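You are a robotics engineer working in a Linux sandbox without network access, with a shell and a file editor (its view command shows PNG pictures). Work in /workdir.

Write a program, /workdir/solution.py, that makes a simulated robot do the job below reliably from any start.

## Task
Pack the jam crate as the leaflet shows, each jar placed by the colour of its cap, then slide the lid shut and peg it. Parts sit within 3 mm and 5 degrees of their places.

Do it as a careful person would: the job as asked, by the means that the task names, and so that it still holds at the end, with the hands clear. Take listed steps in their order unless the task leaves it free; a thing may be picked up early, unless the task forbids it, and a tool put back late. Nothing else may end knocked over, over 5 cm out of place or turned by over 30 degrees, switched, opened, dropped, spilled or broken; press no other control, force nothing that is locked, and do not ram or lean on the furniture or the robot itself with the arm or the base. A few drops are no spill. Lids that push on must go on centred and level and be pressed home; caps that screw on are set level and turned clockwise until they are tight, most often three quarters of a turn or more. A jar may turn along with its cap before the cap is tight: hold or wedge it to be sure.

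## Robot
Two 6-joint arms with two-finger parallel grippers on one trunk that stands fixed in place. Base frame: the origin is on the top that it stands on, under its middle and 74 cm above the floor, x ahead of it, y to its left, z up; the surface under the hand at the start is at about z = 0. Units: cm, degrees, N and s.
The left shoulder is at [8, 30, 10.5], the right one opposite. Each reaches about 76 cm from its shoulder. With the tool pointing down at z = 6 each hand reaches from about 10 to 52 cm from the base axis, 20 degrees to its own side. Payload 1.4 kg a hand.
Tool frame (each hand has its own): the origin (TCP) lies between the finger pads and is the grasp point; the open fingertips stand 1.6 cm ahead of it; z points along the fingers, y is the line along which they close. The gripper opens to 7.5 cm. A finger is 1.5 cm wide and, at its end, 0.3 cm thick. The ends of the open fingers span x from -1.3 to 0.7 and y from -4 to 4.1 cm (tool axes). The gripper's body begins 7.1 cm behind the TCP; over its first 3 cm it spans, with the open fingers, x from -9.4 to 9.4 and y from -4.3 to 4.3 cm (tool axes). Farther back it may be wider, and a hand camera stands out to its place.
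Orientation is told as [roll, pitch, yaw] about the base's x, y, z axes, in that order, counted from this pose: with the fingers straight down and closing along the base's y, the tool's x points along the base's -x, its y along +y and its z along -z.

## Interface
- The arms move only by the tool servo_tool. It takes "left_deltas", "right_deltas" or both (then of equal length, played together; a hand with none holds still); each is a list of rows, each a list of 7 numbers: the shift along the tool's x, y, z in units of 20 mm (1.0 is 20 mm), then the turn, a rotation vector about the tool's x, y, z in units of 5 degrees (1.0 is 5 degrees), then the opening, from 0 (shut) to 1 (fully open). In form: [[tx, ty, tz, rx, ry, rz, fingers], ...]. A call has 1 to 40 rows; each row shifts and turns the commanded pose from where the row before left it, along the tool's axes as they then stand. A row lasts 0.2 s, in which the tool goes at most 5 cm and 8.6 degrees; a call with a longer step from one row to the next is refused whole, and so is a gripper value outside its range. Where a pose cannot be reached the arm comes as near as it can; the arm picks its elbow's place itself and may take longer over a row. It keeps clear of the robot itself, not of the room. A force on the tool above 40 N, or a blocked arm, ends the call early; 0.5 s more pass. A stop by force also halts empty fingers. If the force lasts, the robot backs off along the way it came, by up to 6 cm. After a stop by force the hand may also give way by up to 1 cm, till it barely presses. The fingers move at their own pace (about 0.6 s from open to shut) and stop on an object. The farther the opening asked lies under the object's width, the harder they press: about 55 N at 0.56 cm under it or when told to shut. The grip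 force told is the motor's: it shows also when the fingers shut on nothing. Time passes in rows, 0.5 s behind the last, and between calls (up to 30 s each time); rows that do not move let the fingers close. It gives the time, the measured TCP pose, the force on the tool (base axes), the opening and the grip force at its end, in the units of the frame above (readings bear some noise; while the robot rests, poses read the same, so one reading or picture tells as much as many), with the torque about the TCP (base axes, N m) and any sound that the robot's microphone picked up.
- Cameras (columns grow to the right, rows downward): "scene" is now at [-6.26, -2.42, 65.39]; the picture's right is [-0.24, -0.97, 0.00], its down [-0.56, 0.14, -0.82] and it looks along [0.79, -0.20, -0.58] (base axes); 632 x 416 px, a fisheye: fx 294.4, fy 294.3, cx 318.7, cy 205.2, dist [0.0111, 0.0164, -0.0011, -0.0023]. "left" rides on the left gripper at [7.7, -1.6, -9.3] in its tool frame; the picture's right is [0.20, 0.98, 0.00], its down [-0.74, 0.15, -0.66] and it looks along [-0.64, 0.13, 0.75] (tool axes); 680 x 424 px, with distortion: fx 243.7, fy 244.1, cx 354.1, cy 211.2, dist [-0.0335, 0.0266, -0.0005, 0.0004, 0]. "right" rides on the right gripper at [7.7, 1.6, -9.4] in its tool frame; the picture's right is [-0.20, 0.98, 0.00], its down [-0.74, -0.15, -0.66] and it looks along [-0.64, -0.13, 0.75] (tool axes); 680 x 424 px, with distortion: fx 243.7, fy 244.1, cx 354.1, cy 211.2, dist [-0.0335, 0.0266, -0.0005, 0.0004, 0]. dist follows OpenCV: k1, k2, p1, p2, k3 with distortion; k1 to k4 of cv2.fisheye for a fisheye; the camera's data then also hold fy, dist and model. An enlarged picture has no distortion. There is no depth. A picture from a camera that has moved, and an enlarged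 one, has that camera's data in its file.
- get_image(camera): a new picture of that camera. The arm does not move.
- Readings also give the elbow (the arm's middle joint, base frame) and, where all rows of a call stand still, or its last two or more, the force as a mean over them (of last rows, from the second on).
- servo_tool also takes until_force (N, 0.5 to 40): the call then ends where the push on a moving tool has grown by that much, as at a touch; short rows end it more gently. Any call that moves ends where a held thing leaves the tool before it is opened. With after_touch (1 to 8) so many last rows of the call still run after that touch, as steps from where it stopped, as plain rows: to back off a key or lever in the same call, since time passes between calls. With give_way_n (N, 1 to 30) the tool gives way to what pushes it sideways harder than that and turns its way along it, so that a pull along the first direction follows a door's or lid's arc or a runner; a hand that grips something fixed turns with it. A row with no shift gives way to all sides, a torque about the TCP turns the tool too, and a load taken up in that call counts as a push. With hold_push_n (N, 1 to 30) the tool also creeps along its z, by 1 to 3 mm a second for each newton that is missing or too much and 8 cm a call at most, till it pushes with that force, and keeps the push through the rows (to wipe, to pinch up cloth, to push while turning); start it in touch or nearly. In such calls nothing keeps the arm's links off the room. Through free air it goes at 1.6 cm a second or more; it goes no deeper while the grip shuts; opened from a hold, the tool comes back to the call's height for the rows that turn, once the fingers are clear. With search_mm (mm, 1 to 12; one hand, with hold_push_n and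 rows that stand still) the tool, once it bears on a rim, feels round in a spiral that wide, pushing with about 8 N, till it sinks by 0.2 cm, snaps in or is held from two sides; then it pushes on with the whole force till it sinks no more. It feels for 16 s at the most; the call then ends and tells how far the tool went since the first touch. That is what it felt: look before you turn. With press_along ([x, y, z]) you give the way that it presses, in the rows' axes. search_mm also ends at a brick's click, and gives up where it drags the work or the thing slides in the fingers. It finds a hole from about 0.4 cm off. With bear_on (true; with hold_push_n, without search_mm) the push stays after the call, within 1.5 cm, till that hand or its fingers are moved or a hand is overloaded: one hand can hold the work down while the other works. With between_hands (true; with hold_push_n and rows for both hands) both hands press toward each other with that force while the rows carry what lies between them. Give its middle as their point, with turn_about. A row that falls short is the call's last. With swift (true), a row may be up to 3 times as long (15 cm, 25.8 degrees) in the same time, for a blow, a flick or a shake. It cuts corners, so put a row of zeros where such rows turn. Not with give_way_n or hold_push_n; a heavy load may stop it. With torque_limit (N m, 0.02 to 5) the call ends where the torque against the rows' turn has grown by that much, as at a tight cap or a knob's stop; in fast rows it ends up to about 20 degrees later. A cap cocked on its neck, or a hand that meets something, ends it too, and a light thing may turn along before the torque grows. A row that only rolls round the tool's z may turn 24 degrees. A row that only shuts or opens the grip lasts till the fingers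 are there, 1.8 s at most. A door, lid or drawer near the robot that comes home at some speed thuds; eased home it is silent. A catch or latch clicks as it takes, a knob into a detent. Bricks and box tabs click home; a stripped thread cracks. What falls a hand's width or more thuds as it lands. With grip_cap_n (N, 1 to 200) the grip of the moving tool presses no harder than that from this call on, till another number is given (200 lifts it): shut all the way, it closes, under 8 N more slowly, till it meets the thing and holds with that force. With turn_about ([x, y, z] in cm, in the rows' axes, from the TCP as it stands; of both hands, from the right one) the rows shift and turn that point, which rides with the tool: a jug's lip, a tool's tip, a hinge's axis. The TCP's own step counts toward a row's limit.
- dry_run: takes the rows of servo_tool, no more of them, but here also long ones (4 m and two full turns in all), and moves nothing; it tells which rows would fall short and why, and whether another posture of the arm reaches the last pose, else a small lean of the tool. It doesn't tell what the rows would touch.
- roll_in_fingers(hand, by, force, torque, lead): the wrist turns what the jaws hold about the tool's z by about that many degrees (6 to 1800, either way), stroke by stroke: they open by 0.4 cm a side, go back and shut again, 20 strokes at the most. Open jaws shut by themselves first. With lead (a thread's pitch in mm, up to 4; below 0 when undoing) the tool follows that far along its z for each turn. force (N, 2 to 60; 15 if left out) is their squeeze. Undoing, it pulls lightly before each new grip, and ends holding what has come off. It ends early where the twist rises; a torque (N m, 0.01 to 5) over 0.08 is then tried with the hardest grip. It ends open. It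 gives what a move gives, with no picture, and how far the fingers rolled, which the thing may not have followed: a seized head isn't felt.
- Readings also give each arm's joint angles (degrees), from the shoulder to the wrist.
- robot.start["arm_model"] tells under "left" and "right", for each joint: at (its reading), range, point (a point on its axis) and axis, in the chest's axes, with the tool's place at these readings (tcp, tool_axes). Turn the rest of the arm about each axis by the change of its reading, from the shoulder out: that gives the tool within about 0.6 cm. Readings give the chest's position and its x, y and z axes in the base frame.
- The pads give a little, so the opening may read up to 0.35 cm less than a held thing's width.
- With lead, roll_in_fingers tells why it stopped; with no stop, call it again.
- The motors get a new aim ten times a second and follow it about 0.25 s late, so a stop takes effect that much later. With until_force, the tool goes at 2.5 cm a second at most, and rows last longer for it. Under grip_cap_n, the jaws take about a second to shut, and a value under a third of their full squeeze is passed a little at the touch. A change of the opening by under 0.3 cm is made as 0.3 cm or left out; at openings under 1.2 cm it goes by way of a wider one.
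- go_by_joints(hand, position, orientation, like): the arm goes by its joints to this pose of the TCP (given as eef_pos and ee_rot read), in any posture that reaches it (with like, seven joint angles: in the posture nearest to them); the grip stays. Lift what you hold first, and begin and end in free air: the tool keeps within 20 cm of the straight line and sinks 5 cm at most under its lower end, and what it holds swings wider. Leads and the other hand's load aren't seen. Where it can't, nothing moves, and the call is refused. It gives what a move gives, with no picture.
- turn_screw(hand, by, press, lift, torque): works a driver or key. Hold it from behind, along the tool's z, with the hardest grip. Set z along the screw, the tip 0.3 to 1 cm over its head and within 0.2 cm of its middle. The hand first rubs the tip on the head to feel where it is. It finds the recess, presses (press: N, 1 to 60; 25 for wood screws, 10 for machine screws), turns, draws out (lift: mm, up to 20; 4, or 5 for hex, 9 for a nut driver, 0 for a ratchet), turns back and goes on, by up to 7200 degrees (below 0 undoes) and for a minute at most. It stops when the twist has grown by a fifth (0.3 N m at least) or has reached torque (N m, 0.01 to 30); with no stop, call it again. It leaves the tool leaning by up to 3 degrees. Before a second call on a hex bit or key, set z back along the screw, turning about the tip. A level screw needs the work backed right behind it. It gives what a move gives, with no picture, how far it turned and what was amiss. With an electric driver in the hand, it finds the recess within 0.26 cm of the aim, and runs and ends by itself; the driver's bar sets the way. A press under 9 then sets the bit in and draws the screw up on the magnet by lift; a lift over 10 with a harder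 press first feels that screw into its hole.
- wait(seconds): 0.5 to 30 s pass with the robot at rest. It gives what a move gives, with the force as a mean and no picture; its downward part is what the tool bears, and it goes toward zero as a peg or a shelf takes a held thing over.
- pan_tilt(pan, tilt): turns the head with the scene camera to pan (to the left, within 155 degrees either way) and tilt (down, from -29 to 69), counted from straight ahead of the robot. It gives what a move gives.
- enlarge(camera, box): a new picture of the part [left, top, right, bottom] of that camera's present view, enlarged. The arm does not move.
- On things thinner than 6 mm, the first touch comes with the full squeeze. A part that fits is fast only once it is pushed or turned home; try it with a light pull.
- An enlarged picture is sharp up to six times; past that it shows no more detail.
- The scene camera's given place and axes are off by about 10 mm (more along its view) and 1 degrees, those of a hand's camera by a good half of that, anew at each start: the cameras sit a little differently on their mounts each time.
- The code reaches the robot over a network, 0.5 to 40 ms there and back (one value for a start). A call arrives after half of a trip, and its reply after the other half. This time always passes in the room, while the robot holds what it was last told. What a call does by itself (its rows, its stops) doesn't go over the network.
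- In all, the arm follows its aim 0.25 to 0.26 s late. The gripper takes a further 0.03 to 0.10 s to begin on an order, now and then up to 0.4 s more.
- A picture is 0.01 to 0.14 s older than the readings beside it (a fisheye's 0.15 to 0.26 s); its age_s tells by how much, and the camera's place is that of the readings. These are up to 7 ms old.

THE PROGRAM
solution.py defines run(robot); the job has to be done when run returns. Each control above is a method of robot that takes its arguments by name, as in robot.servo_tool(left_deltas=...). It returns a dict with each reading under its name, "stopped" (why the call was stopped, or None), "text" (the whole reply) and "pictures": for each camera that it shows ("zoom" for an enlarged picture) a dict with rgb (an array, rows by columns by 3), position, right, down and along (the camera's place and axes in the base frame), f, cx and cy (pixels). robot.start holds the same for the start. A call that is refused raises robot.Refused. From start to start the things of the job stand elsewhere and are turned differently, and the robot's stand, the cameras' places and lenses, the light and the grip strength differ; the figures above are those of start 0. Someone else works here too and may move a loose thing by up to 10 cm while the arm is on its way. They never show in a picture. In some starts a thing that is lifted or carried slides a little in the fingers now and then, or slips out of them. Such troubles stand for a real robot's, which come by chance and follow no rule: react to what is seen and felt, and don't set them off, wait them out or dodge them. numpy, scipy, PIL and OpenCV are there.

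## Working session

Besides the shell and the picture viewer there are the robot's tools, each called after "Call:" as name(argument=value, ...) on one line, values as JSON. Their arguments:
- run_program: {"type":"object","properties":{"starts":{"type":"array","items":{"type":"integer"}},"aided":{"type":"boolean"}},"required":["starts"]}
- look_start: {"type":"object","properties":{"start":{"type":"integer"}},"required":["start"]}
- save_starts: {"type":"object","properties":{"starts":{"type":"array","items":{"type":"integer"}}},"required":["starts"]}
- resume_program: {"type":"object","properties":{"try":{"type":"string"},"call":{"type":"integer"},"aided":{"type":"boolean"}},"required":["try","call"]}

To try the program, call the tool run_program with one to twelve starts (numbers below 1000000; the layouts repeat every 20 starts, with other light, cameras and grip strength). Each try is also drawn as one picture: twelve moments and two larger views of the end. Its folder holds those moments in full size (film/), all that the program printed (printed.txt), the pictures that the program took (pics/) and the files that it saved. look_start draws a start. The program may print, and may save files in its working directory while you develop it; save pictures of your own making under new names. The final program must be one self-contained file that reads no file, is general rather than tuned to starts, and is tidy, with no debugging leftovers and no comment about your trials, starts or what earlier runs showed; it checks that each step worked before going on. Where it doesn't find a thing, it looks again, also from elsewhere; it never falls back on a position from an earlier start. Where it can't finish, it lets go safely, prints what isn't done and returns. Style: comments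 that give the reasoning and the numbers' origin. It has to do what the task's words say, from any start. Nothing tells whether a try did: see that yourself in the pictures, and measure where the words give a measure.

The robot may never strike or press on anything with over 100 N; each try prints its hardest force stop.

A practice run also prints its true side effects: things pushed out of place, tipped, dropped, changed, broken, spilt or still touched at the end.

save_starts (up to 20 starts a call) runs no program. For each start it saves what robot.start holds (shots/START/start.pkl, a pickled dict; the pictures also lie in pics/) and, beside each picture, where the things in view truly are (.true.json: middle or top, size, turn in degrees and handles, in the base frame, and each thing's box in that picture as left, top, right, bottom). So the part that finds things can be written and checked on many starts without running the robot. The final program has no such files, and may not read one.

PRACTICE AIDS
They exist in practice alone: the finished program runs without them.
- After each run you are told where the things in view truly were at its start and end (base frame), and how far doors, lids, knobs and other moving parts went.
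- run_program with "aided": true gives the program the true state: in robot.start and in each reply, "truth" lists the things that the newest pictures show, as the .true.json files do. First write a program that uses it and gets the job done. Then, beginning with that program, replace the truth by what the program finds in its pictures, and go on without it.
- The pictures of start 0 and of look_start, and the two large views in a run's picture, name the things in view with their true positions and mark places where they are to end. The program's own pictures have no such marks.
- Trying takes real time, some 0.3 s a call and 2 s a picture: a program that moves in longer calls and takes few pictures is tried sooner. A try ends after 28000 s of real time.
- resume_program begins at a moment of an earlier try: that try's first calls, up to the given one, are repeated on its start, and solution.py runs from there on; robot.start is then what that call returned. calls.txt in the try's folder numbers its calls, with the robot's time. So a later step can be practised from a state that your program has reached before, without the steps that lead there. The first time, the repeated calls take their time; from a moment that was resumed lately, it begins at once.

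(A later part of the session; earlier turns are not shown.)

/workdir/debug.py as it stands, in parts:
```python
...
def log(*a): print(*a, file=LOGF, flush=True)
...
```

Call:
run_program(starts=[0,1,2,3,4,5,6,7,8,9,10,11], aided=true)

```text
start 0: the program ran to its end; ended at 783 s after 584 calls; force stops 0; side effects: none; picture: runs/023_start0/film.png
truly, at the start (base frame, cm): jam crate middle [37.3, 1.9, 4.5], turned -94.0 degrees; long divider middle [44.0, -25.0, 3.0], turned -90.0 degrees; short divider middle [38.5, -18.2, 3.0], turned -90.0 degrees; short divider middle [38.5, -31.8, 3.0], turned -90.0 degrees; strawberry jam jar middle [31.2, 21.9, 3.8], turned -123.0 degrees; quince jam jar middle [39.7, 31.0, 3.8], turned -109.0 degrees; plum jam jar middle [22.4, 21.7, 3.8], turned -95.0 degrees; gooseberry jam jar middle [40.0, 22.2, 3.8], turned -81.0 degrees; apricot jam jar middle [22.1, 30.5, 3.8], turned -67.0 degrees; blueberry jam jar middle [30.9, 30.7, 3.8], turned -53.0 degrees; sliding lid middle [28.0, -22.8, 3.0], turned -90.0 degrees; lid peg middle [27.5, -35.8, 2.3], turned -90.0 degrees; green tray middle [33.5, -25.0, 1.1], turned -90.0 degrees; green tray middle [31.1, 26.3, 0.8], turned -88.0 degrees; yellow t-shirt middle [43.7, 53.6, 3.4], its own corners (two of the hem, then the upper outer ends) [[43.7, 46.7, 0.2], [43.7, 52.4, 0.1], [53.0, 56.5, 0.1], [35.5, 47.7, 0.5]], the middle of its top edge [44.2, 62.7, 0.2], 21% lying open; jam crate leaflet middle [59.2, 8.4, 13.3], turned -88.0 degrees
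truly, at the end (base frame, cm): jam crate middle [23.3, 2.9, 4.5], turned -90.0 degrees; long divider middle [23.3, 3.0, 3.2], turned -90.0 degrees; short divider middle [23.3, 6.1, 3.2], turned -179.0 degrees; short divider middle [23.2, 0.0, 3.2], turned -178.0 degrees; strawberry jam jar middle [26.4, 9.1, 4.0], turned 101.0 degrees; quince jam jar middle [26.3, 3.0, 4.0], turned -110.0 degrees; plum jam jar middle [26.4, -3.0, 4.0], turned -97.0 degrees; gooseberry jam jar middle [20.3, 9.1, 4.0], turned -7.0 degrees; apricot jam jar middle [20.3, 2.9, 4.0], turned -28.0 degrees; blueberry jam jar middle [20.3, -3.1, 4.0], turned -57.0 degrees; sliding lid middle [23.2, 2.2, 9.0], turned -90.0 degrees; lid peg middle [23.3, -6.8, 8.3], turned -71.0 degrees; green tray middle [31.1, 26.3, 0.8], turned -88.0 degrees; green tray middle [33.6, -25.0, 1.1], turned -90.0 degrees; yellow t-shirt middle [43.7, 53.6, 3.4], its own corners (two of the hem, then the upper outer ends) [[43.7, 46.7, 0.2], [43.7, 52.4, 0.1], [53.0, 56.5, 0.1], [35.5, 47.7, 0.5]], the middle of its top edge [44.2, 62.7, 0.2], 21% lying open
95 Trouble: forced slide
190 Trouble: forced slide
256 Trouble: forced slide
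474 Trouble: forced slide
539 Trouble: forced slide
584 The crate is packed, shut and pegged.

start 1: the program ran to its end; ended at 710 s after 528 calls; force stops 0; side effects: none; picture: runs/023_start1/film.png
truly, at the start (base frame, cm): jam crate middle [33.5, 5.1, 4.5], turned -164.0 degrees; long divider middle [44.0, -25.0, 3.0], turned -90.0 degrees; short divider middle [38.5, -18.2, 3.0], turned -90.0 degrees; short divider middle [38.5, -31.8, 3.0], turned -90.0 degrees; strawberry jam jar middle [33.0, 21.6, 3.8], turned -125.0 degrees; quince jam jar middle [41.8, 30.4, 3.8], turned -111.0 degrees; plum jam jar middle [24.2, 21.6, 3.8], turned -97.0 degrees; gooseberry jam jar middle [41.8, 21.6, 3.8], turned -83.0 degrees; apricot jam jar middle [24.2, 30.4, 3.8], turned -69.0 degrees; blueberry jam jar middle [33.0, 30.4, 3.8], turned -55.0 degrees; sliding lid middle [28.0, -22.8, 3.0], turned -90.0 degrees; lid peg middle [27.5, -35.8, 2.3], turned -90.0 degrees; green tray middle [33.0, 26.0, 0.8], turned -90.0 degrees; green tray middle [33.5, -25.0, 1.1], turned -90.0 degrees; yellow t-shirt middle [43.7, 53.6, 3.4], its own corners (two of the hem, then the upper outer ends) [[43.7, 46.7, 0.2], [43.7, 52.4, 0.1], [53.0, 56.5, 0.1], [35.5, 47.7, 0.5]], the middle of its top edge [44.2, 62.7, 0.2], 21% lying open; jam crate leaflet middle [59.8, 8.6, 13.3], turned -89.0 degrees
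truly, at the end (base frame, cm): jam crate middle [22.1, 1.7, 4.5], turned -93.0 degrees; long divider middle [22.1, 1.8, 3.2], turned -93.0 degrees; short divider middle [22.3, 4.9, 3.2], turned 177.0 degrees; short divider middle [21.9, -1.3, 3.2], turned -3.0 degrees; strawberry jam jar middle [25.6, 7.6, 4.0], turned 54.0 degrees; quince jam jar middle [25.3, 1.5, 4.0], turned -111.0 degrees; plum jam jar middle [24.8, -4.6, 4.0], turned -101.0 degrees; gooseberry jam jar middle [19.5, 8.0, 4.0], turned -12.0 degrees; apricot jam jar middle [19.1, 1.9, 4.0], turned -33.0 degrees; blueberry jam jar middle [18.7, -4.1, 4.0], turned -59.0 degrees; sliding lid middle [28.0, -22.8, 3.0], turned -90.0 degrees; lid peg middle [27.5, -35.8, 2.3], turned -90.0 degrees; green tray middle [33.0, 26.0, 0.8], turned -90.0 degrees; green tray middle [33.5, -25.0, 1.1], turned -90.0 degrees; yellow t-shirt middle [43.7, 53.6, 3.4], its own corners (two of the hem, then the upper outer ends) [[43.7, 46.7, 0.2], [43.7, 52.4, 0.1], [53.0, 56.5, 0.1], [35.5, 47.7, 0.5]], the middle of its top edge [44.2, 62.7, 0.2], 21% lying open
52 Trouble: the long divider is not where it should be
489 Trouble: forced drop
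503 Trouble: the lid is not where it should be
515 Trouble: the lid is not where it should be
527 Trouble: the lid is not where it should be
528 Not done: lid, peg

start 2: the program ran to its end; ended at 781 s after 550 calls; force stops 0; side effects: none; picture: runs/023_start2/film.png
truly, at the start (base frame, cm): jam crate middle [34.4, 4.2, 4.5], turned -179.0 degrees; long divider middle [44.0, -25.0, 3.0], turned -90.0 degrees; short divider middle [38.5, -18.2, 3.0], turned -90.0 degrees; short divider middle [38.5, -31.8, 3.0], turned -90.0 degrees; strawberry jam jar middle [33.0, 21.6, 3.8], turned -125.0 degrees; quince jam jar middle [41.8, 30.4, 3.8], turned -111.0 degrees; plum jam jar middle [24.2, 21.6, 3.8], turned -97.0 degrees; gooseberry jam jar middle [41.8, 21.6, 3.8], turned -83.0 degrees; apricot jam jar middle [24.2, 30.4, 3.8], turned -69.0 degrees; blueberry jam jar middle [33.0, 30.4, 3.8], turned -55.0 degrees; sliding lid middle [28.0, -22.8, 3.0], turned -90.0 degrees; lid peg middle [27.5, -35.8, 2.3], turned -90.0 degrees; green tray middle [33.0, 26.0, 0.8], turned -90.0 degrees; green tray middle [33.5, -25.0, 1.1], turned -90.0 degrees; yellow t-shirt middle [43.7, 53.6, 3.4], its own corners (two of the hem, then the upper outer ends) [[43.7, 46.7, 0.2], [43.7, 52.4, 0.1], [53.0, 56.5, 0.1], [35.5, 47.7, 0.5]], the middle of its top edge [44.2, 62.7, 0.2], 21% lying open; jam crate leaflet middle [59.0, 4.8, 13.3], turned -90.0 degrees
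truly, at the end (base frame, cm): jam crate middle [22.3, -2.4, 4.5], turned -87.0 degrees; long divider middle [22.4, -2.3, 3.2], turned -87.0 degrees; short divider middle [22.2, 0.7, 3.2], turned -178.0 degrees; short divider middle [22.6, -5.4, 3.2], turned 1.0 degrees; strawberry jam jar middle [25.2, 3.9, 4.0], turned 42.0 degrees; quince jam jar middle [25.4, -2.2, 4.0], turned -109.0 degrees; plum jam jar middle [25.8, -8.2, 4.0], turned -94.0 degrees; gooseberry jam jar middle [19.1, 3.6, 4.0], turned -6.0 degrees; apricot jam jar middle [19.5, -2.4, 4.0], turned -26.0 degrees; blueberry jam jar middle [19.8, -8.6, 4.0], turned -56.0 degrees; sliding lid middle [23.2, -20.8, 8.4], turned -88.0 degrees; lid peg middle [28.4, -37.4, 2.3], turned -87.0 degrees; green tray middle [33.0, 26.0, 0.8], turned -90.0 degrees; green tray middle [33.9, -26.3, 1.1], turned -87.0 degrees; yellow t-shirt middle [43.7, 53.6, 3.4], its own corners (two of the hem, then the upper outer ends) [[43.7, 46.7, 0.2], [43.7, 52.4, 0.1], [53.0, 56.5, 0.1], [35.5, 47.7, 0.5]], the middle of its top edge [44.2, 62.7, 0.2], 21% lying open
421 Trouble: forced drop
456 Trouble: the right arm does not reach [27.   0.  12.4]
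525 Trouble: the crate does not come round
550 Trouble: the peg is not to be seen
550 Not done: lid, peg

start 3: the program ran to its end; ended at 750 s after 518 calls; force stops 0; side effects: none; picture: runs/023_start3/film.png
truly, at the start (base frame, cm): jam crate middle [27.9, 1.6, 4.5], turned 176.0 degrees; long divider middle [44.2, -26.2, 3.0], turned -94.0 degrees; short divider middle [39.2, -19.0, 3.0], turned -94.0 degrees; short divider middle [38.2, -32.6, 3.0], turned -94.0 degrees; strawberry jam jar middle [31.9, 22.1, 3.8], turned -123.0 degrees; quince jam jar middle [40.3, 31.2, 3.8], turned -109.0 degrees; plum jam jar middle [23.1, 21.7, 3.8], turned -95.0 degrees; gooseberry jam jar middle [40.7, 22.5, 3.8], turned -81.0 degrees; apricot jam jar middle [22.7, 30.5, 3.8], turned -67.0 degrees; blueberry jam jar middle [31.5, 30.9, 3.8], turned -53.0 degrees; sliding lid middle [28.4, -22.8, 3.0], turned -94.0 degrees; lid peg middle [27.0, -35.7, 2.3], turned -94.0 degrees; green tray middle [31.7, 26.5, 0.8], turned -88.0 degrees; green tray middle [33.7, -25.4, 1.1], turned -94.0 degrees; yellow t-shirt middle [43.7, 53.6, 3.4], its own corners (two of the hem, then the upper outer ends) [[43.7, 46.7, 0.2], [43.7, 52.4, 0.1], [53.0, 56.5, 0.1], [35.5, 47.7, 0.5]], the middle of its top edge [44.2, 62.7, 0.2], 21% lying open; jam crate leaflet middle [59.5, 7.2, 13.3], turned -90.0 degrees
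truly, at the end (base frame, cm): jam crate middle [24.6, 2.9, 4.5], turned -92.0 degrees; long divider middle [24.7, 2.9, 3.2], turned -92.0 degrees; short divider middle [24.8, 6.0, 3.2], turned 177.0 degrees; short divider middle [24.6, -0.1, 3.2], turned 177.0 degrees; strawberry jam jar middle [28.0, 9.0, 4.0], turned 20.0 degrees; quince jam jar middle [27.8, 2.8, 4.0], turned -111.0 degrees; plum jam jar middle [27.6, -3.2, 4.0], turned -98.0 degrees; gooseberry jam jar middle [21.8, 9.2, 4.0], turned 132.0 degrees; apricot jam jar middle [21.6, 3.0, 4.0], turned -29.0 degrees; blueberry jam jar middle [21.3, -3.2, 4.0], turned -55.0 degrees; sliding lid middle [24.9, -17.6, 2.9], turned -90.0 degrees; lid peg middle [26.9, -35.7, 2.3], turned -94.0 degrees; green tray middle [31.7, 26.5, 0.8], turned -88.0 degrees; green tray middle [33.7, -25.4, 1.1], turned -94.0 degrees; yellow t-shirt middle [43.7, 53.6, 3.4], its own corners (two of the hem, then the upper outer ends) [[43.7, 46.7, 0.2], [43.7, 52.4, 0.1], [53.0, 56.5, 0.1], [35.5, 47.7, 0.5]], the middle of its top edge [44.2, 62.7, 0.2], 21% lying open
441 Trouble: forced drop
465 Trouble: the peg is not to be seen
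490 Trouble: the lid is not where it should be
517 Trouble: the lid is not where it should be
518 Not done: lid, peg

start 4: the program ran to its end; ended at 447 s after 323 calls; force stops 0; side effects: none; picture: runs/023_start4/film.png
truly, at the start (base frame, cm): jam crate middle [32.8, 0.9, 4.5], turned 9.0 degrees; long divider middle [44.0, -25.0, 3.0], turned -90.0 degrees; short divider middle [38.5, -18.2, 3.0], turned -90.0 degrees; short divider middle [38.5, -31.8, 3.0], turned -90.0 degrees; strawberry jam jar middle [33.4, 21.8, 3.8], turned -127.0 degrees; quince jam jar middle [42.4, 30.3, 3.8], turned -113.0 degrees; plum jam jar middle [24.6, 22.0, 3.8], turned -99.0 degrees; gooseberry jam jar middle [42.2, 21.5, 3.8], turned -85.0 degrees; apricot jam jar middle [24.8, 30.8, 3.8], turned -71.0 degrees; blueberry jam jar middle [33.6, 30.6, 3.8], turned -57.0 degrees; sliding lid middle [28.0, -22.8, 3.0], turned -90.0 degrees; lid peg middle [27.5, -35.8, 2.3], turned -90.0 degrees; green tray middle [33.5, 26.2, 0.8], turned -92.0 degrees; green tray middle [33.5, -25.0, 1.1], turned -90.0 degrees; yellow t-shirt middle [43.7, 53.6, 3.4], its own corners (two of the hem, then the upper outer ends) [[43.7, 46.7, 0.2], [43.7, 52.4, 0.1], [53.0, 56.5, 0.1], [35.5, 47.7, 0.5]], the middle of its top edge [44.2, 62.7, 0.2], 21% lying open; jam crate leaflet middle [58.8, 5.5, 13.3], turned -91.0 degrees
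truly, at the end (base frame, cm): jam crate middle [23.4, 2.4, 4.5], turned -89.0 degrees; long divider middle [23.4, 2.4, 3.2], turned -89.0 degrees; short divider middle [23.4, 5.5, 3.2], turned -179.0 degrees; short divider middle [23.5, -0.7, 3.2], turned 7.0 degrees; strawberry jam jar middle [26.4, 8.6, 4.0], turned 80.0 degrees; quince jam jar middle [42.2, 30.2, 3.8], turned -113.0 degrees; plum jam jar middle [26.6, -3.3, 4.0], turned -97.0 degrees; gooseberry jam jar middle [42.2, 21.5, 3.8], turned -85.0 degrees; apricot jam jar middle [24.8, 30.8, 3.8], turned -71.0 degrees; blueberry jam jar middle [33.6, 30.6, 3.8], turned -57.0 degrees; sliding lid middle [28.0, -22.8, 3.0], turned -90.0 degrees; lid peg middle [27.5, -35.8, 2.3], turned -90.0 degrees; green tray middle [33.5, 26.2, 0.8], turned -92.0 degrees; green tray middle [33.5, -25.0, 1.1], turned -90.0 degrees; yellow t-shirt middle [43.7, 53.6, 3.4], its own corners (two of the hem, then the upper outer ends) [[43.7, 46.7, 0.2], [43.7, 52.4, 0.1], [53.0, 56.5, 0.1], [35.5, 47.7, 0.5]], the middle of its top edge [44.2, 62.7, 0.2], 21% lying open
37 Trouble: the crate is not where it should be
264 Trouble: forced failure
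282 Trouble: forced failure
300 Trouble: forced failure
314 Trouble: forced failure
323 Not done: yellow jar, green jar, blue jar, orange jar, lid, peg

start 5: the program ran to its end; ended at 172 s after 124 calls; force stops 0; side effects: none; picture: runs/023_start5/film.png
truly, at the start (base frame, cm): jam crate middle [34.7, 3.5, 4.5], turned -95.0 degrees; long divider middle [44.0, -25.0, 3.0], turned -90.0 degrees; short divider middle [38.5, -18.2, 3.0], turned -90.0 degrees; short divider middle [38.5, -31.8, 3.0], turned -90.0 degrees; strawberry jam jar middle [34.7, 22.4, 3.8], turned -120.0 degrees; quince jam jar middle [42.8, 31.9, 3.8], turned -106.0 degrees; plum jam jar middle [25.9, 21.7, 3.8], turned -92.0 degrees; gooseberry jam jar middle [43.5, 23.1, 3.8], turned -78.0 degrees; apricot jam jar middle [25.2, 30.5, 3.8], turned -64.0 degrees; blueberry jam jar middle [34.0, 31.2, 3.8], turned -50.0 degrees; sliding lid middle [28.0, -22.8, 3.0], turned -90.0 degrees; lid peg middle [27.5, -35.8, 2.3], turned -90.0 degrees; green tray middle [34.4, 26.8, 0.8], turned -85.0 degrees; green tray middle [33.5, -25.0, 1.1], turned -90.0 degrees; yellow t-shirt middle [43.7, 53.6, 3.4], its own corners (two of the hem, then the upper outer ends) [[43.7, 46.7, 0.2], [43.7, 52.4, 0.1], [53.0, 56.5, 0.1], [35.5, 47.7, 0.5]], the middle of its top edge [44.2, 62.7, 0.2], 21% lying open; jam crate leaflet middle [60.0, 6.0, 13.3], turned -90.0 degrees
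truly, at the end (base frame, cm): jam crate middle [24.2, 2.6, 4.5], turned -89.0 degrees; long divider middle [44.0, -25.1, 3.5], turned -90.0 degrees; short divider middle [38.5, -18.2, 3.0], turned -90.0 degrees; short divider middle [38.5, -31.8, 3.0], turned -90.0 degrees; strawberry jam jar middle [34.7, 22.4, 3.8], turned -120.0 degrees; quince jam jar middle [42.8, 31.9, 3.8], turned -106.0 degrees; plum jam jar middle [25.9, 21.7, 3.8], turned -92.0 degrees; gooseberry jam jar middle [43.5, 23.1, 3.8], turned -78.0 degrees; apricot jam jar middle [25.2, 30.5, 3.8], turned -64.0 degrees; blueberry jam jar middle [34.0, 31.2, 3.8], turned -50.0 degrees; sliding lid middle [28.0, -22.7, 3.0], turned -90.0 degrees; lid peg middle [27.5, -35.8, 2.3], turned -90.0 degrees; green tray middle [34.4, 26.8, 0.8], turned -85.0 degrees; green tray middle [33.5, -25.0, 1.1], turned -90.0 degrees; yellow t-shirt middle [43.7, 53.6, 3.4], its own corners (two of the hem, then the upper outer ends) [[43.7, 46.7, 0.2], [43.7, 52.4, 0.1], [53.0, 56.5, 0.1], [35.5, 47.7, 0.5]], the middle of its top edge [44.2, 62.7, 0.2], 21% lying open
61 Trouble: forced failure
79 Trouble: forced failure
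97 Trouble: forced failure
115 Trouble: forced failure
124 Not done: long divider, first short divider, second short divider, red jar, purple jar, yellow jar, green jar, blue jar, orange jar, lid, peg

start 6: the program ran to its end; ended at 411 s after 315 calls; force stops 0; side effects: none; picture: runs/023_start6/film.png
truly, at the start (base frame, cm): jam crate middle [34.6, 0.9, 4.5], turned 166.0 degrees; long divider middle [44.0, -25.0, 3.0], turned -90.0 degrees; short divider middle [38.5, -18.2, 3.0], turned -90.0 degrees; short divider middle [38.5, -31.8, 3.0], turned -90.0 degrees; strawberry jam jar middle [33.0, 21.6, 3.8], turned -125.0 degrees; quince jam jar middle [41.8, 30.4, 3.8], turned -111.0 degrees; plum jam jar middle [24.2, 21.6, 3.8], turned -97.0 degrees; gooseberry jam jar middle [41.8, 21.6, 3.8], turned -83.0 degrees; apricot jam jar middle [24.2, 30.4, 3.8], turned -69.0 degrees; blueberry jam jar middle [33.0, 30.4, 3.8], turned -55.0 degrees; sliding lid middle [28.0, -22.8, 3.0], turned -90.0 degrees; lid peg middle [27.5, -35.8, 2.3], turned -90.0 degrees; green tray middle [33.0, 26.0, 0.8], turned -90.0 degrees; green tray middle [33.5, -25.0, 1.1], turned -90.0 degrees; yellow t-shirt middle [43.7, 53.6, 3.4], its own corners (two of the hem, then the upper outer ends) [[43.7, 46.7, 0.2], [43.7, 52.4, 0.1], [53.0, 56.5, 0.1], [35.5, 47.7, 0.5]], the middle of its top edge [44.2, 62.7, 0.2], 21% lying open; jam crate leaflet middle [59.6, 7.8, 13.3], turned -88.0 degrees
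truly, at the end (base frame, cm): jam crate middle [23.3, 3.7, 4.5], turned -91.0 degrees; long divider middle [23.3, 3.8, 3.2], turned -91.0 degrees; short divider middle [23.4, 6.9, 3.2], turned 179.0 degrees; short divider middle [23.3, 0.7, 3.2], turned 5.0 degrees; strawberry jam jar middle [26.5, 9.7, 4.0], turned 99.0 degrees; quince jam jar middle [41.8, 30.4, 3.8], turned -111.0 degrees; plum jam jar middle [25.4, -1.8, 7.3], turned -102.0 degrees; gooseberry jam jar middle [41.8, 21.6, 3.8], turned -83.0 degrees; apricot jam jar middle [24.2, 30.4, 3.8], turned -69.0 degrees; blueberry jam jar middle [33.0, 30.4, 3.8], turned -55.0 degrees; sliding lid middle [28.0, -22.8, 3.0], turned -90.0 degrees; lid peg middle [27.5, -36.0, 2.3], turned -81.0 degrees; green tray middle [33.0, 26.0, 0.8], turned -90.0 degrees; green tray middle [33.3, -25.1, 1.1], turned -89.0 degrees; yellow t-shirt middle [43.7, 53.6, 3.4], its own corners (two of the hem, then the upper outer ends) [[43.7, 46.7, 0.2], [43.7, 52.4, 0.1], [53.0, 56.5, 0.1], [35.5, 47.7, 0.5]], the middle of its top edge [44.2, 62.7, 0.2], 21% lying open
201 Trouble: forced drop
241 Trouble: the purple jar is not to be seen
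278 Trouble: the purple jar is not to be seen
315 Trouble: the purple jar is not to be seen
315 Not done: purple jar, yellow jar, green jar, blue jar, orange jar, lid, peg

start 7: the program ran to its end; ended at 360 s after 299 calls; force stops 0; side effects: none; picture: runs/023_start7/film.png
truly, at the start (base frame, cm): jam crate middle [37.4, 3.0, 4.5], turned -89.0 degrees; long divider middle [43.8, -25.8, 3.0], turned -90.0 degrees; short divider middle [38.3, -19.1, 3.0], turned -90.0 degrees; short divider middle [38.4, -32.7, 3.0], turned -90.0 degrees; strawberry jam jar middle [33.0, 21.6, 3.8], turned -125.0 degrees; quince jam jar middle [41.8, 30.4, 3.8], turned -111.0 degrees; plum jam jar middle [24.2, 21.6, 3.8], turned -97.0 degrees; gooseberry jam jar middle [41.8, 21.6, 3.8], turned -83.0 degrees; apricot jam jar middle [24.2, 30.4, 3.8], turned -69.0 degrees; blueberry jam jar middle [33.0, 30.4, 3.8], turned -55.0 degrees; sliding lid middle [27.8, -23.7, 3.0], turned -90.0 degrees; lid peg middle [27.4, -36.8, 2.3], turned -90.0 degrees; green tray middle [33.0, 26.0, 0.8], turned -90.0 degrees; green tray middle [33.3, -25.9, 1.1], turned -90.0 degrees; yellow t-shirt middle [43.7, 53.6, 3.4], its own corners (two of the hem, then the upper outer ends) [[43.7, 46.7, 0.2], [43.7, 52.4, 0.1], [53.0, 56.5, 0.1], [35.5, 47.7, 0.5]], the middle of its top edge [44.2, 62.7, 0.2], 21% lying open; jam crate leaflet middle [59.1, 5.0, 13.3], turned -90.0 degrees
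truly, at the end (base frame, cm): jam crate middle [23.3, 1.4, 4.5], turned -93.0 degrees; long divider middle [23.4, 1.4, 3.2], turned -93.0 degrees; short divider middle [23.5, 4.6, 3.2], turned 178.0 degrees; short divider middle [23.2, -1.6, 3.2], turned -3.0 degrees; strawberry jam jar middle [30.2, 15.1, 4.5], turned 174.0 degrees; quince jam jar middle [41.8, 30.4, 3.8], turned -111.0 degrees; plum jam jar middle [24.2, 21.6, 3.8], turned -97.0 degrees; gooseberry jam jar middle [41.8, 21.6, 3.8], turned -83.0 degrees; apricot jam jar middle [24.2, 30.4, 3.8], turned -69.0 degrees; blueberry jam jar middle [33.0, 30.4, 3.8], turned -55.0 degrees; sliding lid middle [27.8, -23.7, 3.0], turned -89.0 degrees; lid peg middle [27.5, -36.8, 2.3], turned -89.0 degrees; green tray middle [33.0, 26.0, 0.8], turned -90.0 degrees; green tray middle [33.4, -25.9, 1.1], turned -89.0 degrees; yellow t-shirt middle [43.7, 53.6, 3.4], its own corners (two of the hem, then the upper outer ends) [[43.7, 46.7, 0.2], [43.7, 52.4, 0.1], [53.0, 56.5, 0.1], [35.5, 47.7, 0.5]], the middle of its top edge [44.2, 62.7, 0.2], 21% lying open
36 Trouble: the crate is not where it should be
185 Trouble: forced drop
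225 Trouble: the red jar is not to be seen
262 Trouble: the red jar is not to be seen
299 Trouble: the red jar is not to be seen
299 Not done: red jar, purple jar, yellow jar, green jar, blue jar, orange jar, lid, peg

start 8: the program crashed; ended at 295 s after 191 calls; force stops 0; side effects: none; picture: runs/023_start8/film.png
truly, at the start (base frame, cm): jam crate middle [32.9, 0.8, 4.5], turned -23.0 degrees; long divider middle [44.0, -25.0, 3.0], turned -90.0 degrees; short divider middle [38.5, -18.2, 3.0], turned -90.0 degrees; short divider middle [38.5, -31.8, 3.0], turned -90.0 degrees; strawberry jam jar middle [32.1, 22.3, 3.8], turned -125.0 degrees; quince jam jar middle [42.0, 32.3, 3.8], turned 56.0 degrees; plum jam jar middle [23.3, 22.3, 3.8], turned -97.0 degrees; gooseberry jam jar middle [40.9, 22.3, 3.8], turned -83.0 degrees; apricot jam jar middle [23.3, 31.1, 3.8], turned -69.0 degrees; blueberry jam jar middle [32.1, 31.1, 3.8], turned -55.0 degrees; sliding lid middle [28.0, -22.8, 3.0], turned -90.0 degrees; lid peg middle [27.5, -35.8, 2.3], turned -90.0 degrees; green tray middle [32.1, 26.7, 0.8], turned -90.0 degrees; green tray middle [33.5, -25.0, 1.1], turned -90.0 degrees; yellow t-shirt middle [43.7, 53.6, 3.4], its own corners (two of the hem, then the upper outer ends) [[43.7, 46.7, 0.2], [43.7, 52.4, 0.1], [53.0, 56.5, 0.1], [35.5, 47.7, 0.5]], the middle of its top edge [44.2, 62.7, 0.2], 21% lying open; jam crate leaflet middle [59.0, 8.7, 13.3], turned -91.0 degrees
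truly, at the end (base frame, cm): jam crate middle [41.2, -17.9, 8.0], turned -6.0 degrees; long divider middle [41.3, -17.8, 6.6], turned -9.0 degrees; short divider middle [38.4, -17.3, 9.3], turned -95.0 degrees; short divider middle [38.5, -31.6, 3.5], turned -90.0 degrees; strawberry jam jar middle [32.1, 22.3, 3.8], turned -125.0 degrees; quince jam jar middle [42.0, 32.3, 3.8], turned 56.0 degrees; plum jam jar middle [23.3, 22.3, 3.8], turned -97.0 degrees; gooseberry jam jar middle [40.9, 22.3, 3.8], turned -83.0 degrees; apricot jam jar middle [23.3, 31.1, 3.8], turned -69.0 degrees; blueberry jam jar middle [32.1, 31.1, 3.8], turned -55.0 degrees; sliding lid middle [27.9, -22.3, 3.0], turned -91.0 degrees; lid peg middle [27.5, -35.8, 2.3], turned -90.0 degrees; green tray middle [32.1, 26.7, 0.8], turned -90.0 degrees; green tray middle [33.5, -25.0, 1.1], turned -90.0 degrees; yellow t-shirt middle [43.7, 53.6, 3.4], its own corners (two of the hem, then the upper outer ends) [[43.7, 46.7, 0.2], [43.7, 52.4, 0.1], [53.0, 56.5, 0.1], [35.5, 47.7, 0.5]], the middle of its top edge [44.2, 62.7, 0.2], 21% lying open; jam crate leaflet middle [59.1, 8.9, 13.3], turned -91.0 degrees
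98 Trouble: forced drop
144 Trouble: the first short divider does not go down
174 Trouble: the first short divider does not go down
Traceback (most recent call last):
  File "solution.py", line 1953, in run
    _run2(robot)
    ~~~~~^^^^^^^
  File "solution.py", line 1917, in run
    try: _run(SPY)
         ~~~~^^^^^
  File "solution.py", line 1788, in run
    job.pack()
    ~~~~~~~~^^
  File "solution.py", line 1727, in pack
    self.survey()
    ~~~~~~~~~~~^^
  File "solution.py", line 1883, in g
    r = f(self, *a, **k)
  File "solution.py", line 1191, in survey
    self.seek(self.crate, self.find_crate)
    ~~~~~~~~~^^^^^^^^^^^^^^^^^^^^^^^^^^^^^
  File "solution.py", line 1883, in g
    r = f(self, *a, **k)
  File "solution.py", line 1214, in seek
    eye = self.head if arm is None else self.peer(arm, heading)
                                        ~~~~~~~~~^^^^^^^^^^^^^^
  File "solution.py", line 1883, in g
    r = f(self, *a, **k)
  File "solution.py", line 1230, in peer
    self.match(thing, eye.camera, eye.overview())
    ~~~~~~~~~~^^^^^^^^^^^^^^^^^^^^^^^^^^^^^^^^^^^
  File "solution.py", line 1148, in match
    fit.accept()
    ~~~~~~~~~~^^
  File "solution.py", line 1842, in _accept
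    c, _ = true_of(JOB[0].crate); rel = ''
           ~~~~~~~^^^^^^^^^^^^^^
  File "solution.py", line 1825, in true_of
    mid = carry(thing.pose(), (thing.shape.corners.min(0) + thing.shape.corners.max(0)) / 2)
                ~~~~~~~~~~^^
  File "solution.py", line 617, in pose
    T = self.rest @ nudge(x[self.own])
        ~~~~~~~~~~^~~~~~~~~~~~~~~~~~~~
ValueError: matmul: Input operand 0 does not have enough dimensions (has 0, gufunc core with signature (n?,k),(k,m?)->(n?,m?) requires 1)

start 9: the program ran to its end; ended at 886 s after 661 calls; force stops 0; side effects: none; picture: runs/023_start9/film.png
truly, at the start (base frame, cm): jam crate middle [35.2, 5.4, 4.5], turned -168.0 degrees; long divider middle [44.0, -25.0, 3.0], turned -90.0 degrees; short divider middle [38.5, -18.2, 3.0], turned -90.0 degrees; short divider middle [38.5, -31.8, 3.0], turned -90.0 degrees; strawberry jam jar middle [32.9, 21.8, 3.8], turned -125.0 degrees; quince jam jar middle [41.6, 30.6, 3.8], turned -111.0 degrees; plum jam jar middle [24.1, 21.7, 3.8], turned -97.0 degrees; gooseberry jam jar middle [41.7, 21.8, 3.8], turned -83.0 degrees; apricot jam jar middle [24.0, 30.5, 3.8], turned -69.0 degrees; blueberry jam jar middle [32.8, 30.6, 3.8], turned -55.0 degrees; sliding lid middle [28.0, -22.8, 3.0], turned -90.0 degrees; lid peg middle [27.5, -35.8, 2.3], turned -90.0 degrees; green tray middle [32.9, 26.2, 0.8], turned -90.0 degrees; green tray middle [33.5, -25.0, 1.1], turned -90.0 degrees; yellow t-shirt middle [43.7, 53.6, 3.4], its own corners (two of the hem, then the upper outer ends) [[43.7, 46.7, 0.2], [43.7, 52.4, 0.1], [53.0, 56.5, 0.1], [35.5, 47.7, 0.5]], the middle of its top edge [44.2, 62.7, 0.2], 21% lying open; jam crate leaflet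 middle [59.1, -0.3, 13.3], turned -90.0 degrees
truly, at the end (base frame, cm): jam crate middle [23.5, 3.0, 4.5], turned -89.0 degrees; long divider middle [23.5, 3.0, 3.2], turned -89.0 degrees; short divider middle [23.5, 6.1, 3.2], turned -179.0 degrees; short divider middle [23.6, 0.0, 3.2], turned -178.0 degrees; strawberry jam jar middle [26.5, 9.1, 4.0], turned 38.0 degrees; quince jam jar middle [26.6, 3.2, 4.0], turned -110.0 degrees; plum jam jar middle [26.6, -3.0, 4.0], turned -97.0 degrees; gooseberry jam jar middle [20.5, 9.1, 4.0], turned 153.0 degrees; apricot jam jar middle [20.5, 3.0, 4.0], turned -36.0 degrees; blueberry jam jar middle [20.7, -3.2, 4.0], turned -56.0 degrees; sliding lid middle [23.5, 2.3, 9.0], turned -89.0 degrees; lid peg middle [23.6, -6.8, 8.3], turned -70.0 degrees; green tray middle [32.8, 26.2, 0.8], turned -90.0 degrees; green tray middle [33.7, -25.0, 1.1], turned -90.0 degrees; yellow t-shirt middle [43.7, 53.6, 3.4], its own corners (two of the hem, then the upper outer ends) [[43.7, 46.7, 0.2], [43.7, 52.4, 0.1], [53.0, 56.5, 0.1], [35.5, 47.7, 0.5]], the middle of its top edge [44.2, 62.7, 0.2], 21% lying open
61 Trouble: the crate is not where it should be
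366 Trouble: the blue jar has slid in the fingers and has to be gripped anew
429 Trouble: the left arm stopped: stopped in row 5 (left hand): the held thing left the tool; the commanded pose is now the measured one
610 Trouble: forced drop
661 The crate is packed, shut and pegged.

start 10: the program ran to its end; ended at 719 s after 549 calls; force stops 0; side effects: none; picture: runs/023_start10/film.png
truly, at the start (base frame, cm): jam crate middle [33.5, 3.5, 4.5], turned -90.0 degrees; long divider middle [43.9, -23.7, 3.0], turned -92.0 degrees; short divider middle [38.6, -16.7, 3.0], turned -92.0 degrees; short divider middle [38.1, -30.3, 3.0], turned -92.0 degrees; strawberry jam jar middle [33.0, 21.6, 3.8], turned -125.0 degrees; quince jam jar middle [41.8, 30.4, 3.8], turned -111.0 degrees; plum jam jar middle [24.2, 21.6, 3.8], turned -97.0 degrees; gooseberry jam jar middle [41.8, 21.6, 3.8], turned -83.0 degrees; apricot jam jar middle [24.2, 30.4, 3.8], turned -69.0 degrees; blueberry jam jar middle [33.0, 30.4, 3.8], turned -55.0 degrees; sliding lid middle [28.0, -20.9, 3.0], turned -92.0 degrees; lid peg middle [26.9, -33.9, 2.3], turned -92.0 degrees; green tray middle [33.0, 26.0, 0.8], turned -90.0 degrees; green tray middle [33.4, -23.3, 1.1], turned -92.0 degrees; yellow t-shirt middle [43.7, 53.6, 3.4], its own corners (two of the hem, then the upper outer ends) [[43.7, 46.7, 0.2], [43.7, 52.4, 0.1], [53.0, 56.5, 0.1], [35.5, 47.7, 0.5]], the middle of its top edge [44.2, 62.7, 0.2], 21% lying open; jam crate leaflet middle [59.6, 6.6, 13.3], turned -91.0 degrees
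truly, at the end (base frame, cm): jam crate middle [23.9, 3.6, 4.5], turned -90.0 degrees; long divider middle [23.9, 3.7, 3.2], turned -89.0 degrees; short divider middle [23.9, 6.7, 3.2], turned -180.0 degrees; short divider middle [23.9, 0.6, 3.2], turned -180.0 degrees; strawberry jam jar middle [26.9, 9.7, 4.0], turned 83.0 degrees; quince jam jar middle [27.0, 3.7, 4.0], turned -111.0 degrees; plum jam jar middle [27.0, -2.4, 4.0], turned -100.0 degrees; gooseberry jam jar middle [20.8, 9.8, 4.0], turned 152.0 degrees; apricot jam jar middle [20.9, 3.6, 4.0], turned -29.0 degrees; blueberry jam jar middle [21.0, -2.4, 4.0], turned -54.0 degrees; sliding lid middle [23.9, 2.9, 9.0], turned -90.0 degrees; lid peg middle [23.9, -6.2, 8.3], turned -89.0 degrees; green tray middle [33.0, 26.0, 0.8], turned -90.0 degrees; green tray middle [33.3, -23.3, 1.1], turned -92.0 degrees; yellow t-shirt middle [43.7, 53.6, 3.4], its own corners (two of the hem, then the upper outer ends) [[43.7, 46.7, 0.2], [43.7, 52.4, 0.1], [53.0, 56.5, 0.1], [35.5, 47.7, 0.5]], the middle of its top edge [44.2, 62.7, 0.2], 21% lying open
61 Trouble: forced drop
190 Trouble: the left arm stopped: stopped in row 6 (left hand): the held thing left the tool; the commanded pose is now the measured one
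549 The crate is packed, shut and pegged.

start 11: the program ran to its end; ended at 593 s after 455 calls; force stops 0; side effects: none; picture: runs/023_start11/film.png
truly, at the start (base frame, cm): jam crate middle [33.2, 3.3, 4.5], turned -86.0 degrees; long divider middle [43.5, -24.2, 3.0], turned -92.0 degrees; short divider middle [38.3, -17.2, 3.0], turned -92.0 degrees; short divider middle [37.8, -30.7, 3.0], turned -92.0 degrees; strawberry jam jar middle [34.2, 21.9, 3.8], turned -121.0 degrees; quince jam jar middle [42.4, 31.2, 3.8], turned -107.0 degrees; plum jam jar middle [25.4, 21.3, 3.8], turned -93.0 degrees; gooseberry jam jar middle [42.9, 22.4, 3.8], turned -79.0 degrees; apricot jam jar middle [24.8, 30.1, 3.8], turned -65.0 degrees; blueberry jam jar middle [33.6, 30.7, 3.8], turned -51.0 degrees; sliding lid middle [27.6, -21.3, 3.0], turned -92.0 degrees; lid peg middle [26.6, -34.3, 2.3], turned -92.0 degrees; green tray middle [33.9, 26.3, 0.8], turned -86.0 degrees; green tray middle [33.1, -23.7, 1.1], turned -92.0 degrees; yellow t-shirt middle [43.7, 53.6, 3.4], its own corners (two of the hem, then the upper outer ends) [[43.7, 46.7, 0.2], [43.7, 52.4, 0.1], [53.0, 56.5, 0.1], [35.5, 47.7, 0.5]], the middle of its top edge [44.2, 62.7, 0.2], 21% lying open; jam crate leaflet middle [59.6, 5.3, 13.3], turned -89.0 degrees
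truly, at the end (base frame, cm): jam crate middle [24.5, 3.4, 4.5], turned -90.0 degrees; long divider middle [24.5, 3.4, 3.2], turned -90.0 degrees; short divider middle [24.6, 6.4, 3.2], turned 176.0 degrees; short divider middle [24.6, 0.3, 3.2], turned 178.0 degrees; strawberry jam jar middle [27.6, 9.6, 4.0], turned 64.0 degrees; quince jam jar middle [27.6, 3.4, 4.0], turned -108.0 degrees; plum jam jar middle [27.5, -2.7, 4.0], turned -95.0 degrees; gooseberry jam jar middle [21.6, 9.6, 4.0], turned -5.0 degrees; apricot jam jar middle [21.5, 3.5, 4.0], turned -25.0 degrees; blueberry jam jar middle [21.5, -2.6, 4.0], turned -53.0 degrees; sliding lid middle [24.5, 2.6, 9.0], turned -90.0 degrees; lid peg middle [24.5, -6.4, 8.3], turned -90.0 degrees; green tray middle [33.9, 26.3, 0.8], turned -86.0 degrees; green tray middle [33.0, -23.7, 1.1], turned -92.0 degrees; yellow t-shirt middle [43.7, 53.6, 3.4], its own corners (two of the hem, then the upper outer ends) [[43.7, 46.7, 0.2], [43.7, 52.4, 0.1], [53.0, 56.5, 0.1], [35.5, 47.7, 0.5]], the middle of its top edge [44.2, 62.7, 0.2], 21% lying open
273 Trouble: forced drop
455 The crate is packed, shut and pegged.
```

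```bash
cd /workdir && ./lg.sh 023_start1/ 1 56 2>/dev/null | head -0; cat > lg.sh <<'E'
#!/bin/bash
# lg.sh RUN from to : compact log
awk -v a=$2 -v b=$3 '{n=$1+0; if($1 ~ /^[0-9]+$/) cur=n; if(cur>=a && cur<=b) print}' runs/$1/log.txt | sed -e 's/  */ /g' -e 's/\[ /[/g' -e 's/ \]/]/g' -e 's/ [0-9.]*s$//' -e 's/ ok: world err/   w/' -e 's/ yaw err [-0-9.]*//' -e 's/ yaw [-0-9.]* tilt/ tilt/' | cut -c1-170
E
./lg.sh 023_start1 44 53; echo ...; ./lg.sh 023_start1 485 504
```

```text
 45 go right [29.82 2.55 15.] miss [0.07 0. 0.1] [-0.22 0.01 -0.11] F [-4.4 -5. -4.3] gap 3.17
 46 fit crate share 0.96 n 491 odd 2.5 shift [0.3 -0.21 0.06 -0.16 -0.5 0.03]
   w [1.33 0.79 -0.01] 
 47 t=69 > fit_part long divider
 47 t=69 > grasp long divider
 47 t=69 > view_crate right
 49 fit crate share 0.96 n 764 odd 82.4 shift [0.53 -1.53 -0.02 0.13 -0.03 -2.7]
 49 fit crate share 0.96 n 764 odd 5.3 shift [0.54 -1.53 -0.02 0.13 -0.04 -2.71] LOOSE
49 MOVED crate [0.54 -1.53 -0.02 0.13 -0.04 -2.71]
   w [0.01 0.37 -0.01] 
 50 fit crate share 0.95 n 439 odd 83.0 shift [-0.7 1.15 0.03 -0.14 -0.67 2.39]
 50 fit crate share 0.96 n 441 odd 12.0 shift [-0.7 1.14 0.03 -0.15 -0.68 2.43] LOOSE
50 MOVED crate [-0.7 1.14 0.03 -0.15 -0.68 2.43]
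   w [1.23 1.09 -0.01] 
 52 fit lid share 0.34 n 202 odd 26.5 shift [-0.33 0.99 -0.27 1.12 1.04 0.32]
 52 fit long divider share 0.58 n 88 odd 2.0 shift [0.44 0.02 -0.07 0.02 -0.16 0.13]
52 PRINT Trouble: the long divider is not where it should be
 52 t=79 > recover
 53 go right [39.56 -24.77 16.2] miss [-0.04 -0.03 -0.11] [-0.11 0.11 0.22] F [-4.4 -0.8 -4.1] gap 2.35
...
 485 go right [28.2 -24.55 7.69] miss [0.02 -0.02 -0.07] [-0.06 -0.08 -0.01] F [-0.7 1.3 -3.] gap 1.53
 488 go right [28.25 -24.59 10.16] miss [0.12 0.02 0.05] [0.03 -0.28 -0.06] F [-0.1 1.3 -3.] gap 2.52
489 PRINT Trouble: forced drop
 489 t=646 > recover
 491 go right [28.38 -24.54 12.8] miss [-0.02 -0.05 0.01] [0.01 0.09 -0.07] F [-1.3 -0.9 -3.7] gap 0.8
 492 go right [28.37 -24.59 16.] miss [-0.1 -0.05 0.06] [-0.01 -0.2 -0.07] F [-1.2 1.6 -3.8] gap 0.8
 492 t=650 > survey
 494 t=656 > seek crate 
 495 fit crate share 0.98 n 958 odd 0.4 shift [0.04 -0.04 -0.02 -0.05 -0.01 -0.02]
   w [0.38 0.3 0.01] 
 495 t=656 > seek parts tray 
 496 fit parts tray share 0.89 n 508 odd 1.5 shift [-0.19 -0.19 -0.15 -0.27 -0.04 0.16]
 496 t=656 > seek lid 
 497 fit lid share 0.89 n 267 odd 15.5 shift [-0.04 -0.47 0.21 0.39 0.09 -0.03]
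 497 fit lid share 0.83 n 179 odd 43.9 shift [-1.08 -0.69 0.56 0.26 0.17 -0.01]
 497 fit lid share 0.75 n 190 odd 31.5 shift [-0.95 -0.56 0.35 0.3 0.38 0.17]
 497 fit lid share 0.53 n 151 odd 21.7 shift [-0.89 -0.27 -0.26 -0.22 0.35 -0.24]
 497 fit lid share 0.48 n 178 odd 28.2 shift [-1.24 -0.33 -0.18 -0.36 0.02 -0.16]
 497 fit lid share 0.38 n 183 odd 27.1 shift [1.21 0.25 -0.46 0.05 -0.27 0.21]
 497 fit lid share 0.35 n 190 odd 10.9 shift [0.04 -0.3 0.45 -0. 0.09 0.16]
 497 fit lid share 0.45 n 227 odd 13.3 shift [-0.69 -0.37 0.15 -0.25 0.19 0.16]
 497 fit lid share 0.31 n 194 odd 9.9 shift [-0.89 0.05 -0.09 -0.04 -0.06 0.4]
 497 fit lid share 0.22 n 222 odd 15.0 shift [0.99 0.27 0.02 0.05 -0.02 0.07]
 497 fit lid share 0.25 n 240 odd 16.8 shift [0.88 0.33 -0.12 0.04 -0.08 0.58]
 497 fit lid share 0.36 n 219 odd 17.6 shift [0.88 0.06 0.33 0.06 0.06 0.54]
 497 fit lid share 0.37 n 215 odd 7.5 shift [0.19 0.22 0.05 0.06 -0.06 0.64]
 497 fit lid share 0.37 n 217 odd 13.6 shift [-0.81 0.24 0.03 0.05 -0.02 0.64]
 497 fit lid share 0.28 n 215 odd 33.1 shift [-1.55 0.4 -0.26 0.05 -0.1 0.08]
 497 fit lid share 0.12 n 217 odd 0.8 shift [-0.18 -0.04 -0. 0.06 0.05 -0.16]
 497 fit lid share 0.33 n 189 odd 26.3 shift [1.54 0. -0.02 -0.04 0. -0.49]
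 497 fit lid share 0.40 n 183 odd 15.1 shift [1.04 0.21 0.07 0.03 -0.06 -0.25]
 497 fit lid share 0.89 n 267 odd 15.5 shift [-0.04 -0.47 0.21 0.39 0.09 -0.03]
 497 fit lid share 0.89 n 267 odd 15.5 shift [-0.04 -0.47 0.21 0.39 0.09 -0.03]
   w [-5.76 24.12 5.98] in crate [0.7 -0.16 8.96] true [24.16 7.17 3.] tilt 0
 497 t=656 > seek peg 
 498 fit peg share 0.71 n 97 odd 1.9 shift [-0.06 -0.06 0.18 0.08 0.02 0.08]
   w [0.23 0.23 -0.01] in crate [37.18 7.59 2.21] true [37.17 7.36 2.3] tilt 0
 498 t=656 > fit_part lid
 498 t=656 > grasp lid
 498 t=656 > view_crate right
 500 fit crate share 0.97 n 492 odd 0.6 shift [0.03 0.02 -0.02 0.02 -0.1 -0.01]
   w [0.34 0.3 0.01] 
 501 fit crate share 0.97 n 273 odd 8.0 shift [2.9 0.89 -0.86 -0.09 -4.52 2.27]
   w [0.5 0.23 0.01] 
 503 fit crate share 0.97 n 230 odd 1.2 shift [0.17 -0.13 -0.02 -0.05 -0.09 -0.04]
   w [0.51 0.21 0.01] 
 503 fit lid share 0.77 n 61 odd 47.9 shift [-0.65 0.22 -0.02 -0.2 -0.68 0.23]
503 PRINT Trouble: the lid is not where it should be
 503 t=670 > recover
 503 t=670 > survey
 504 t=675 > seek crate 
```

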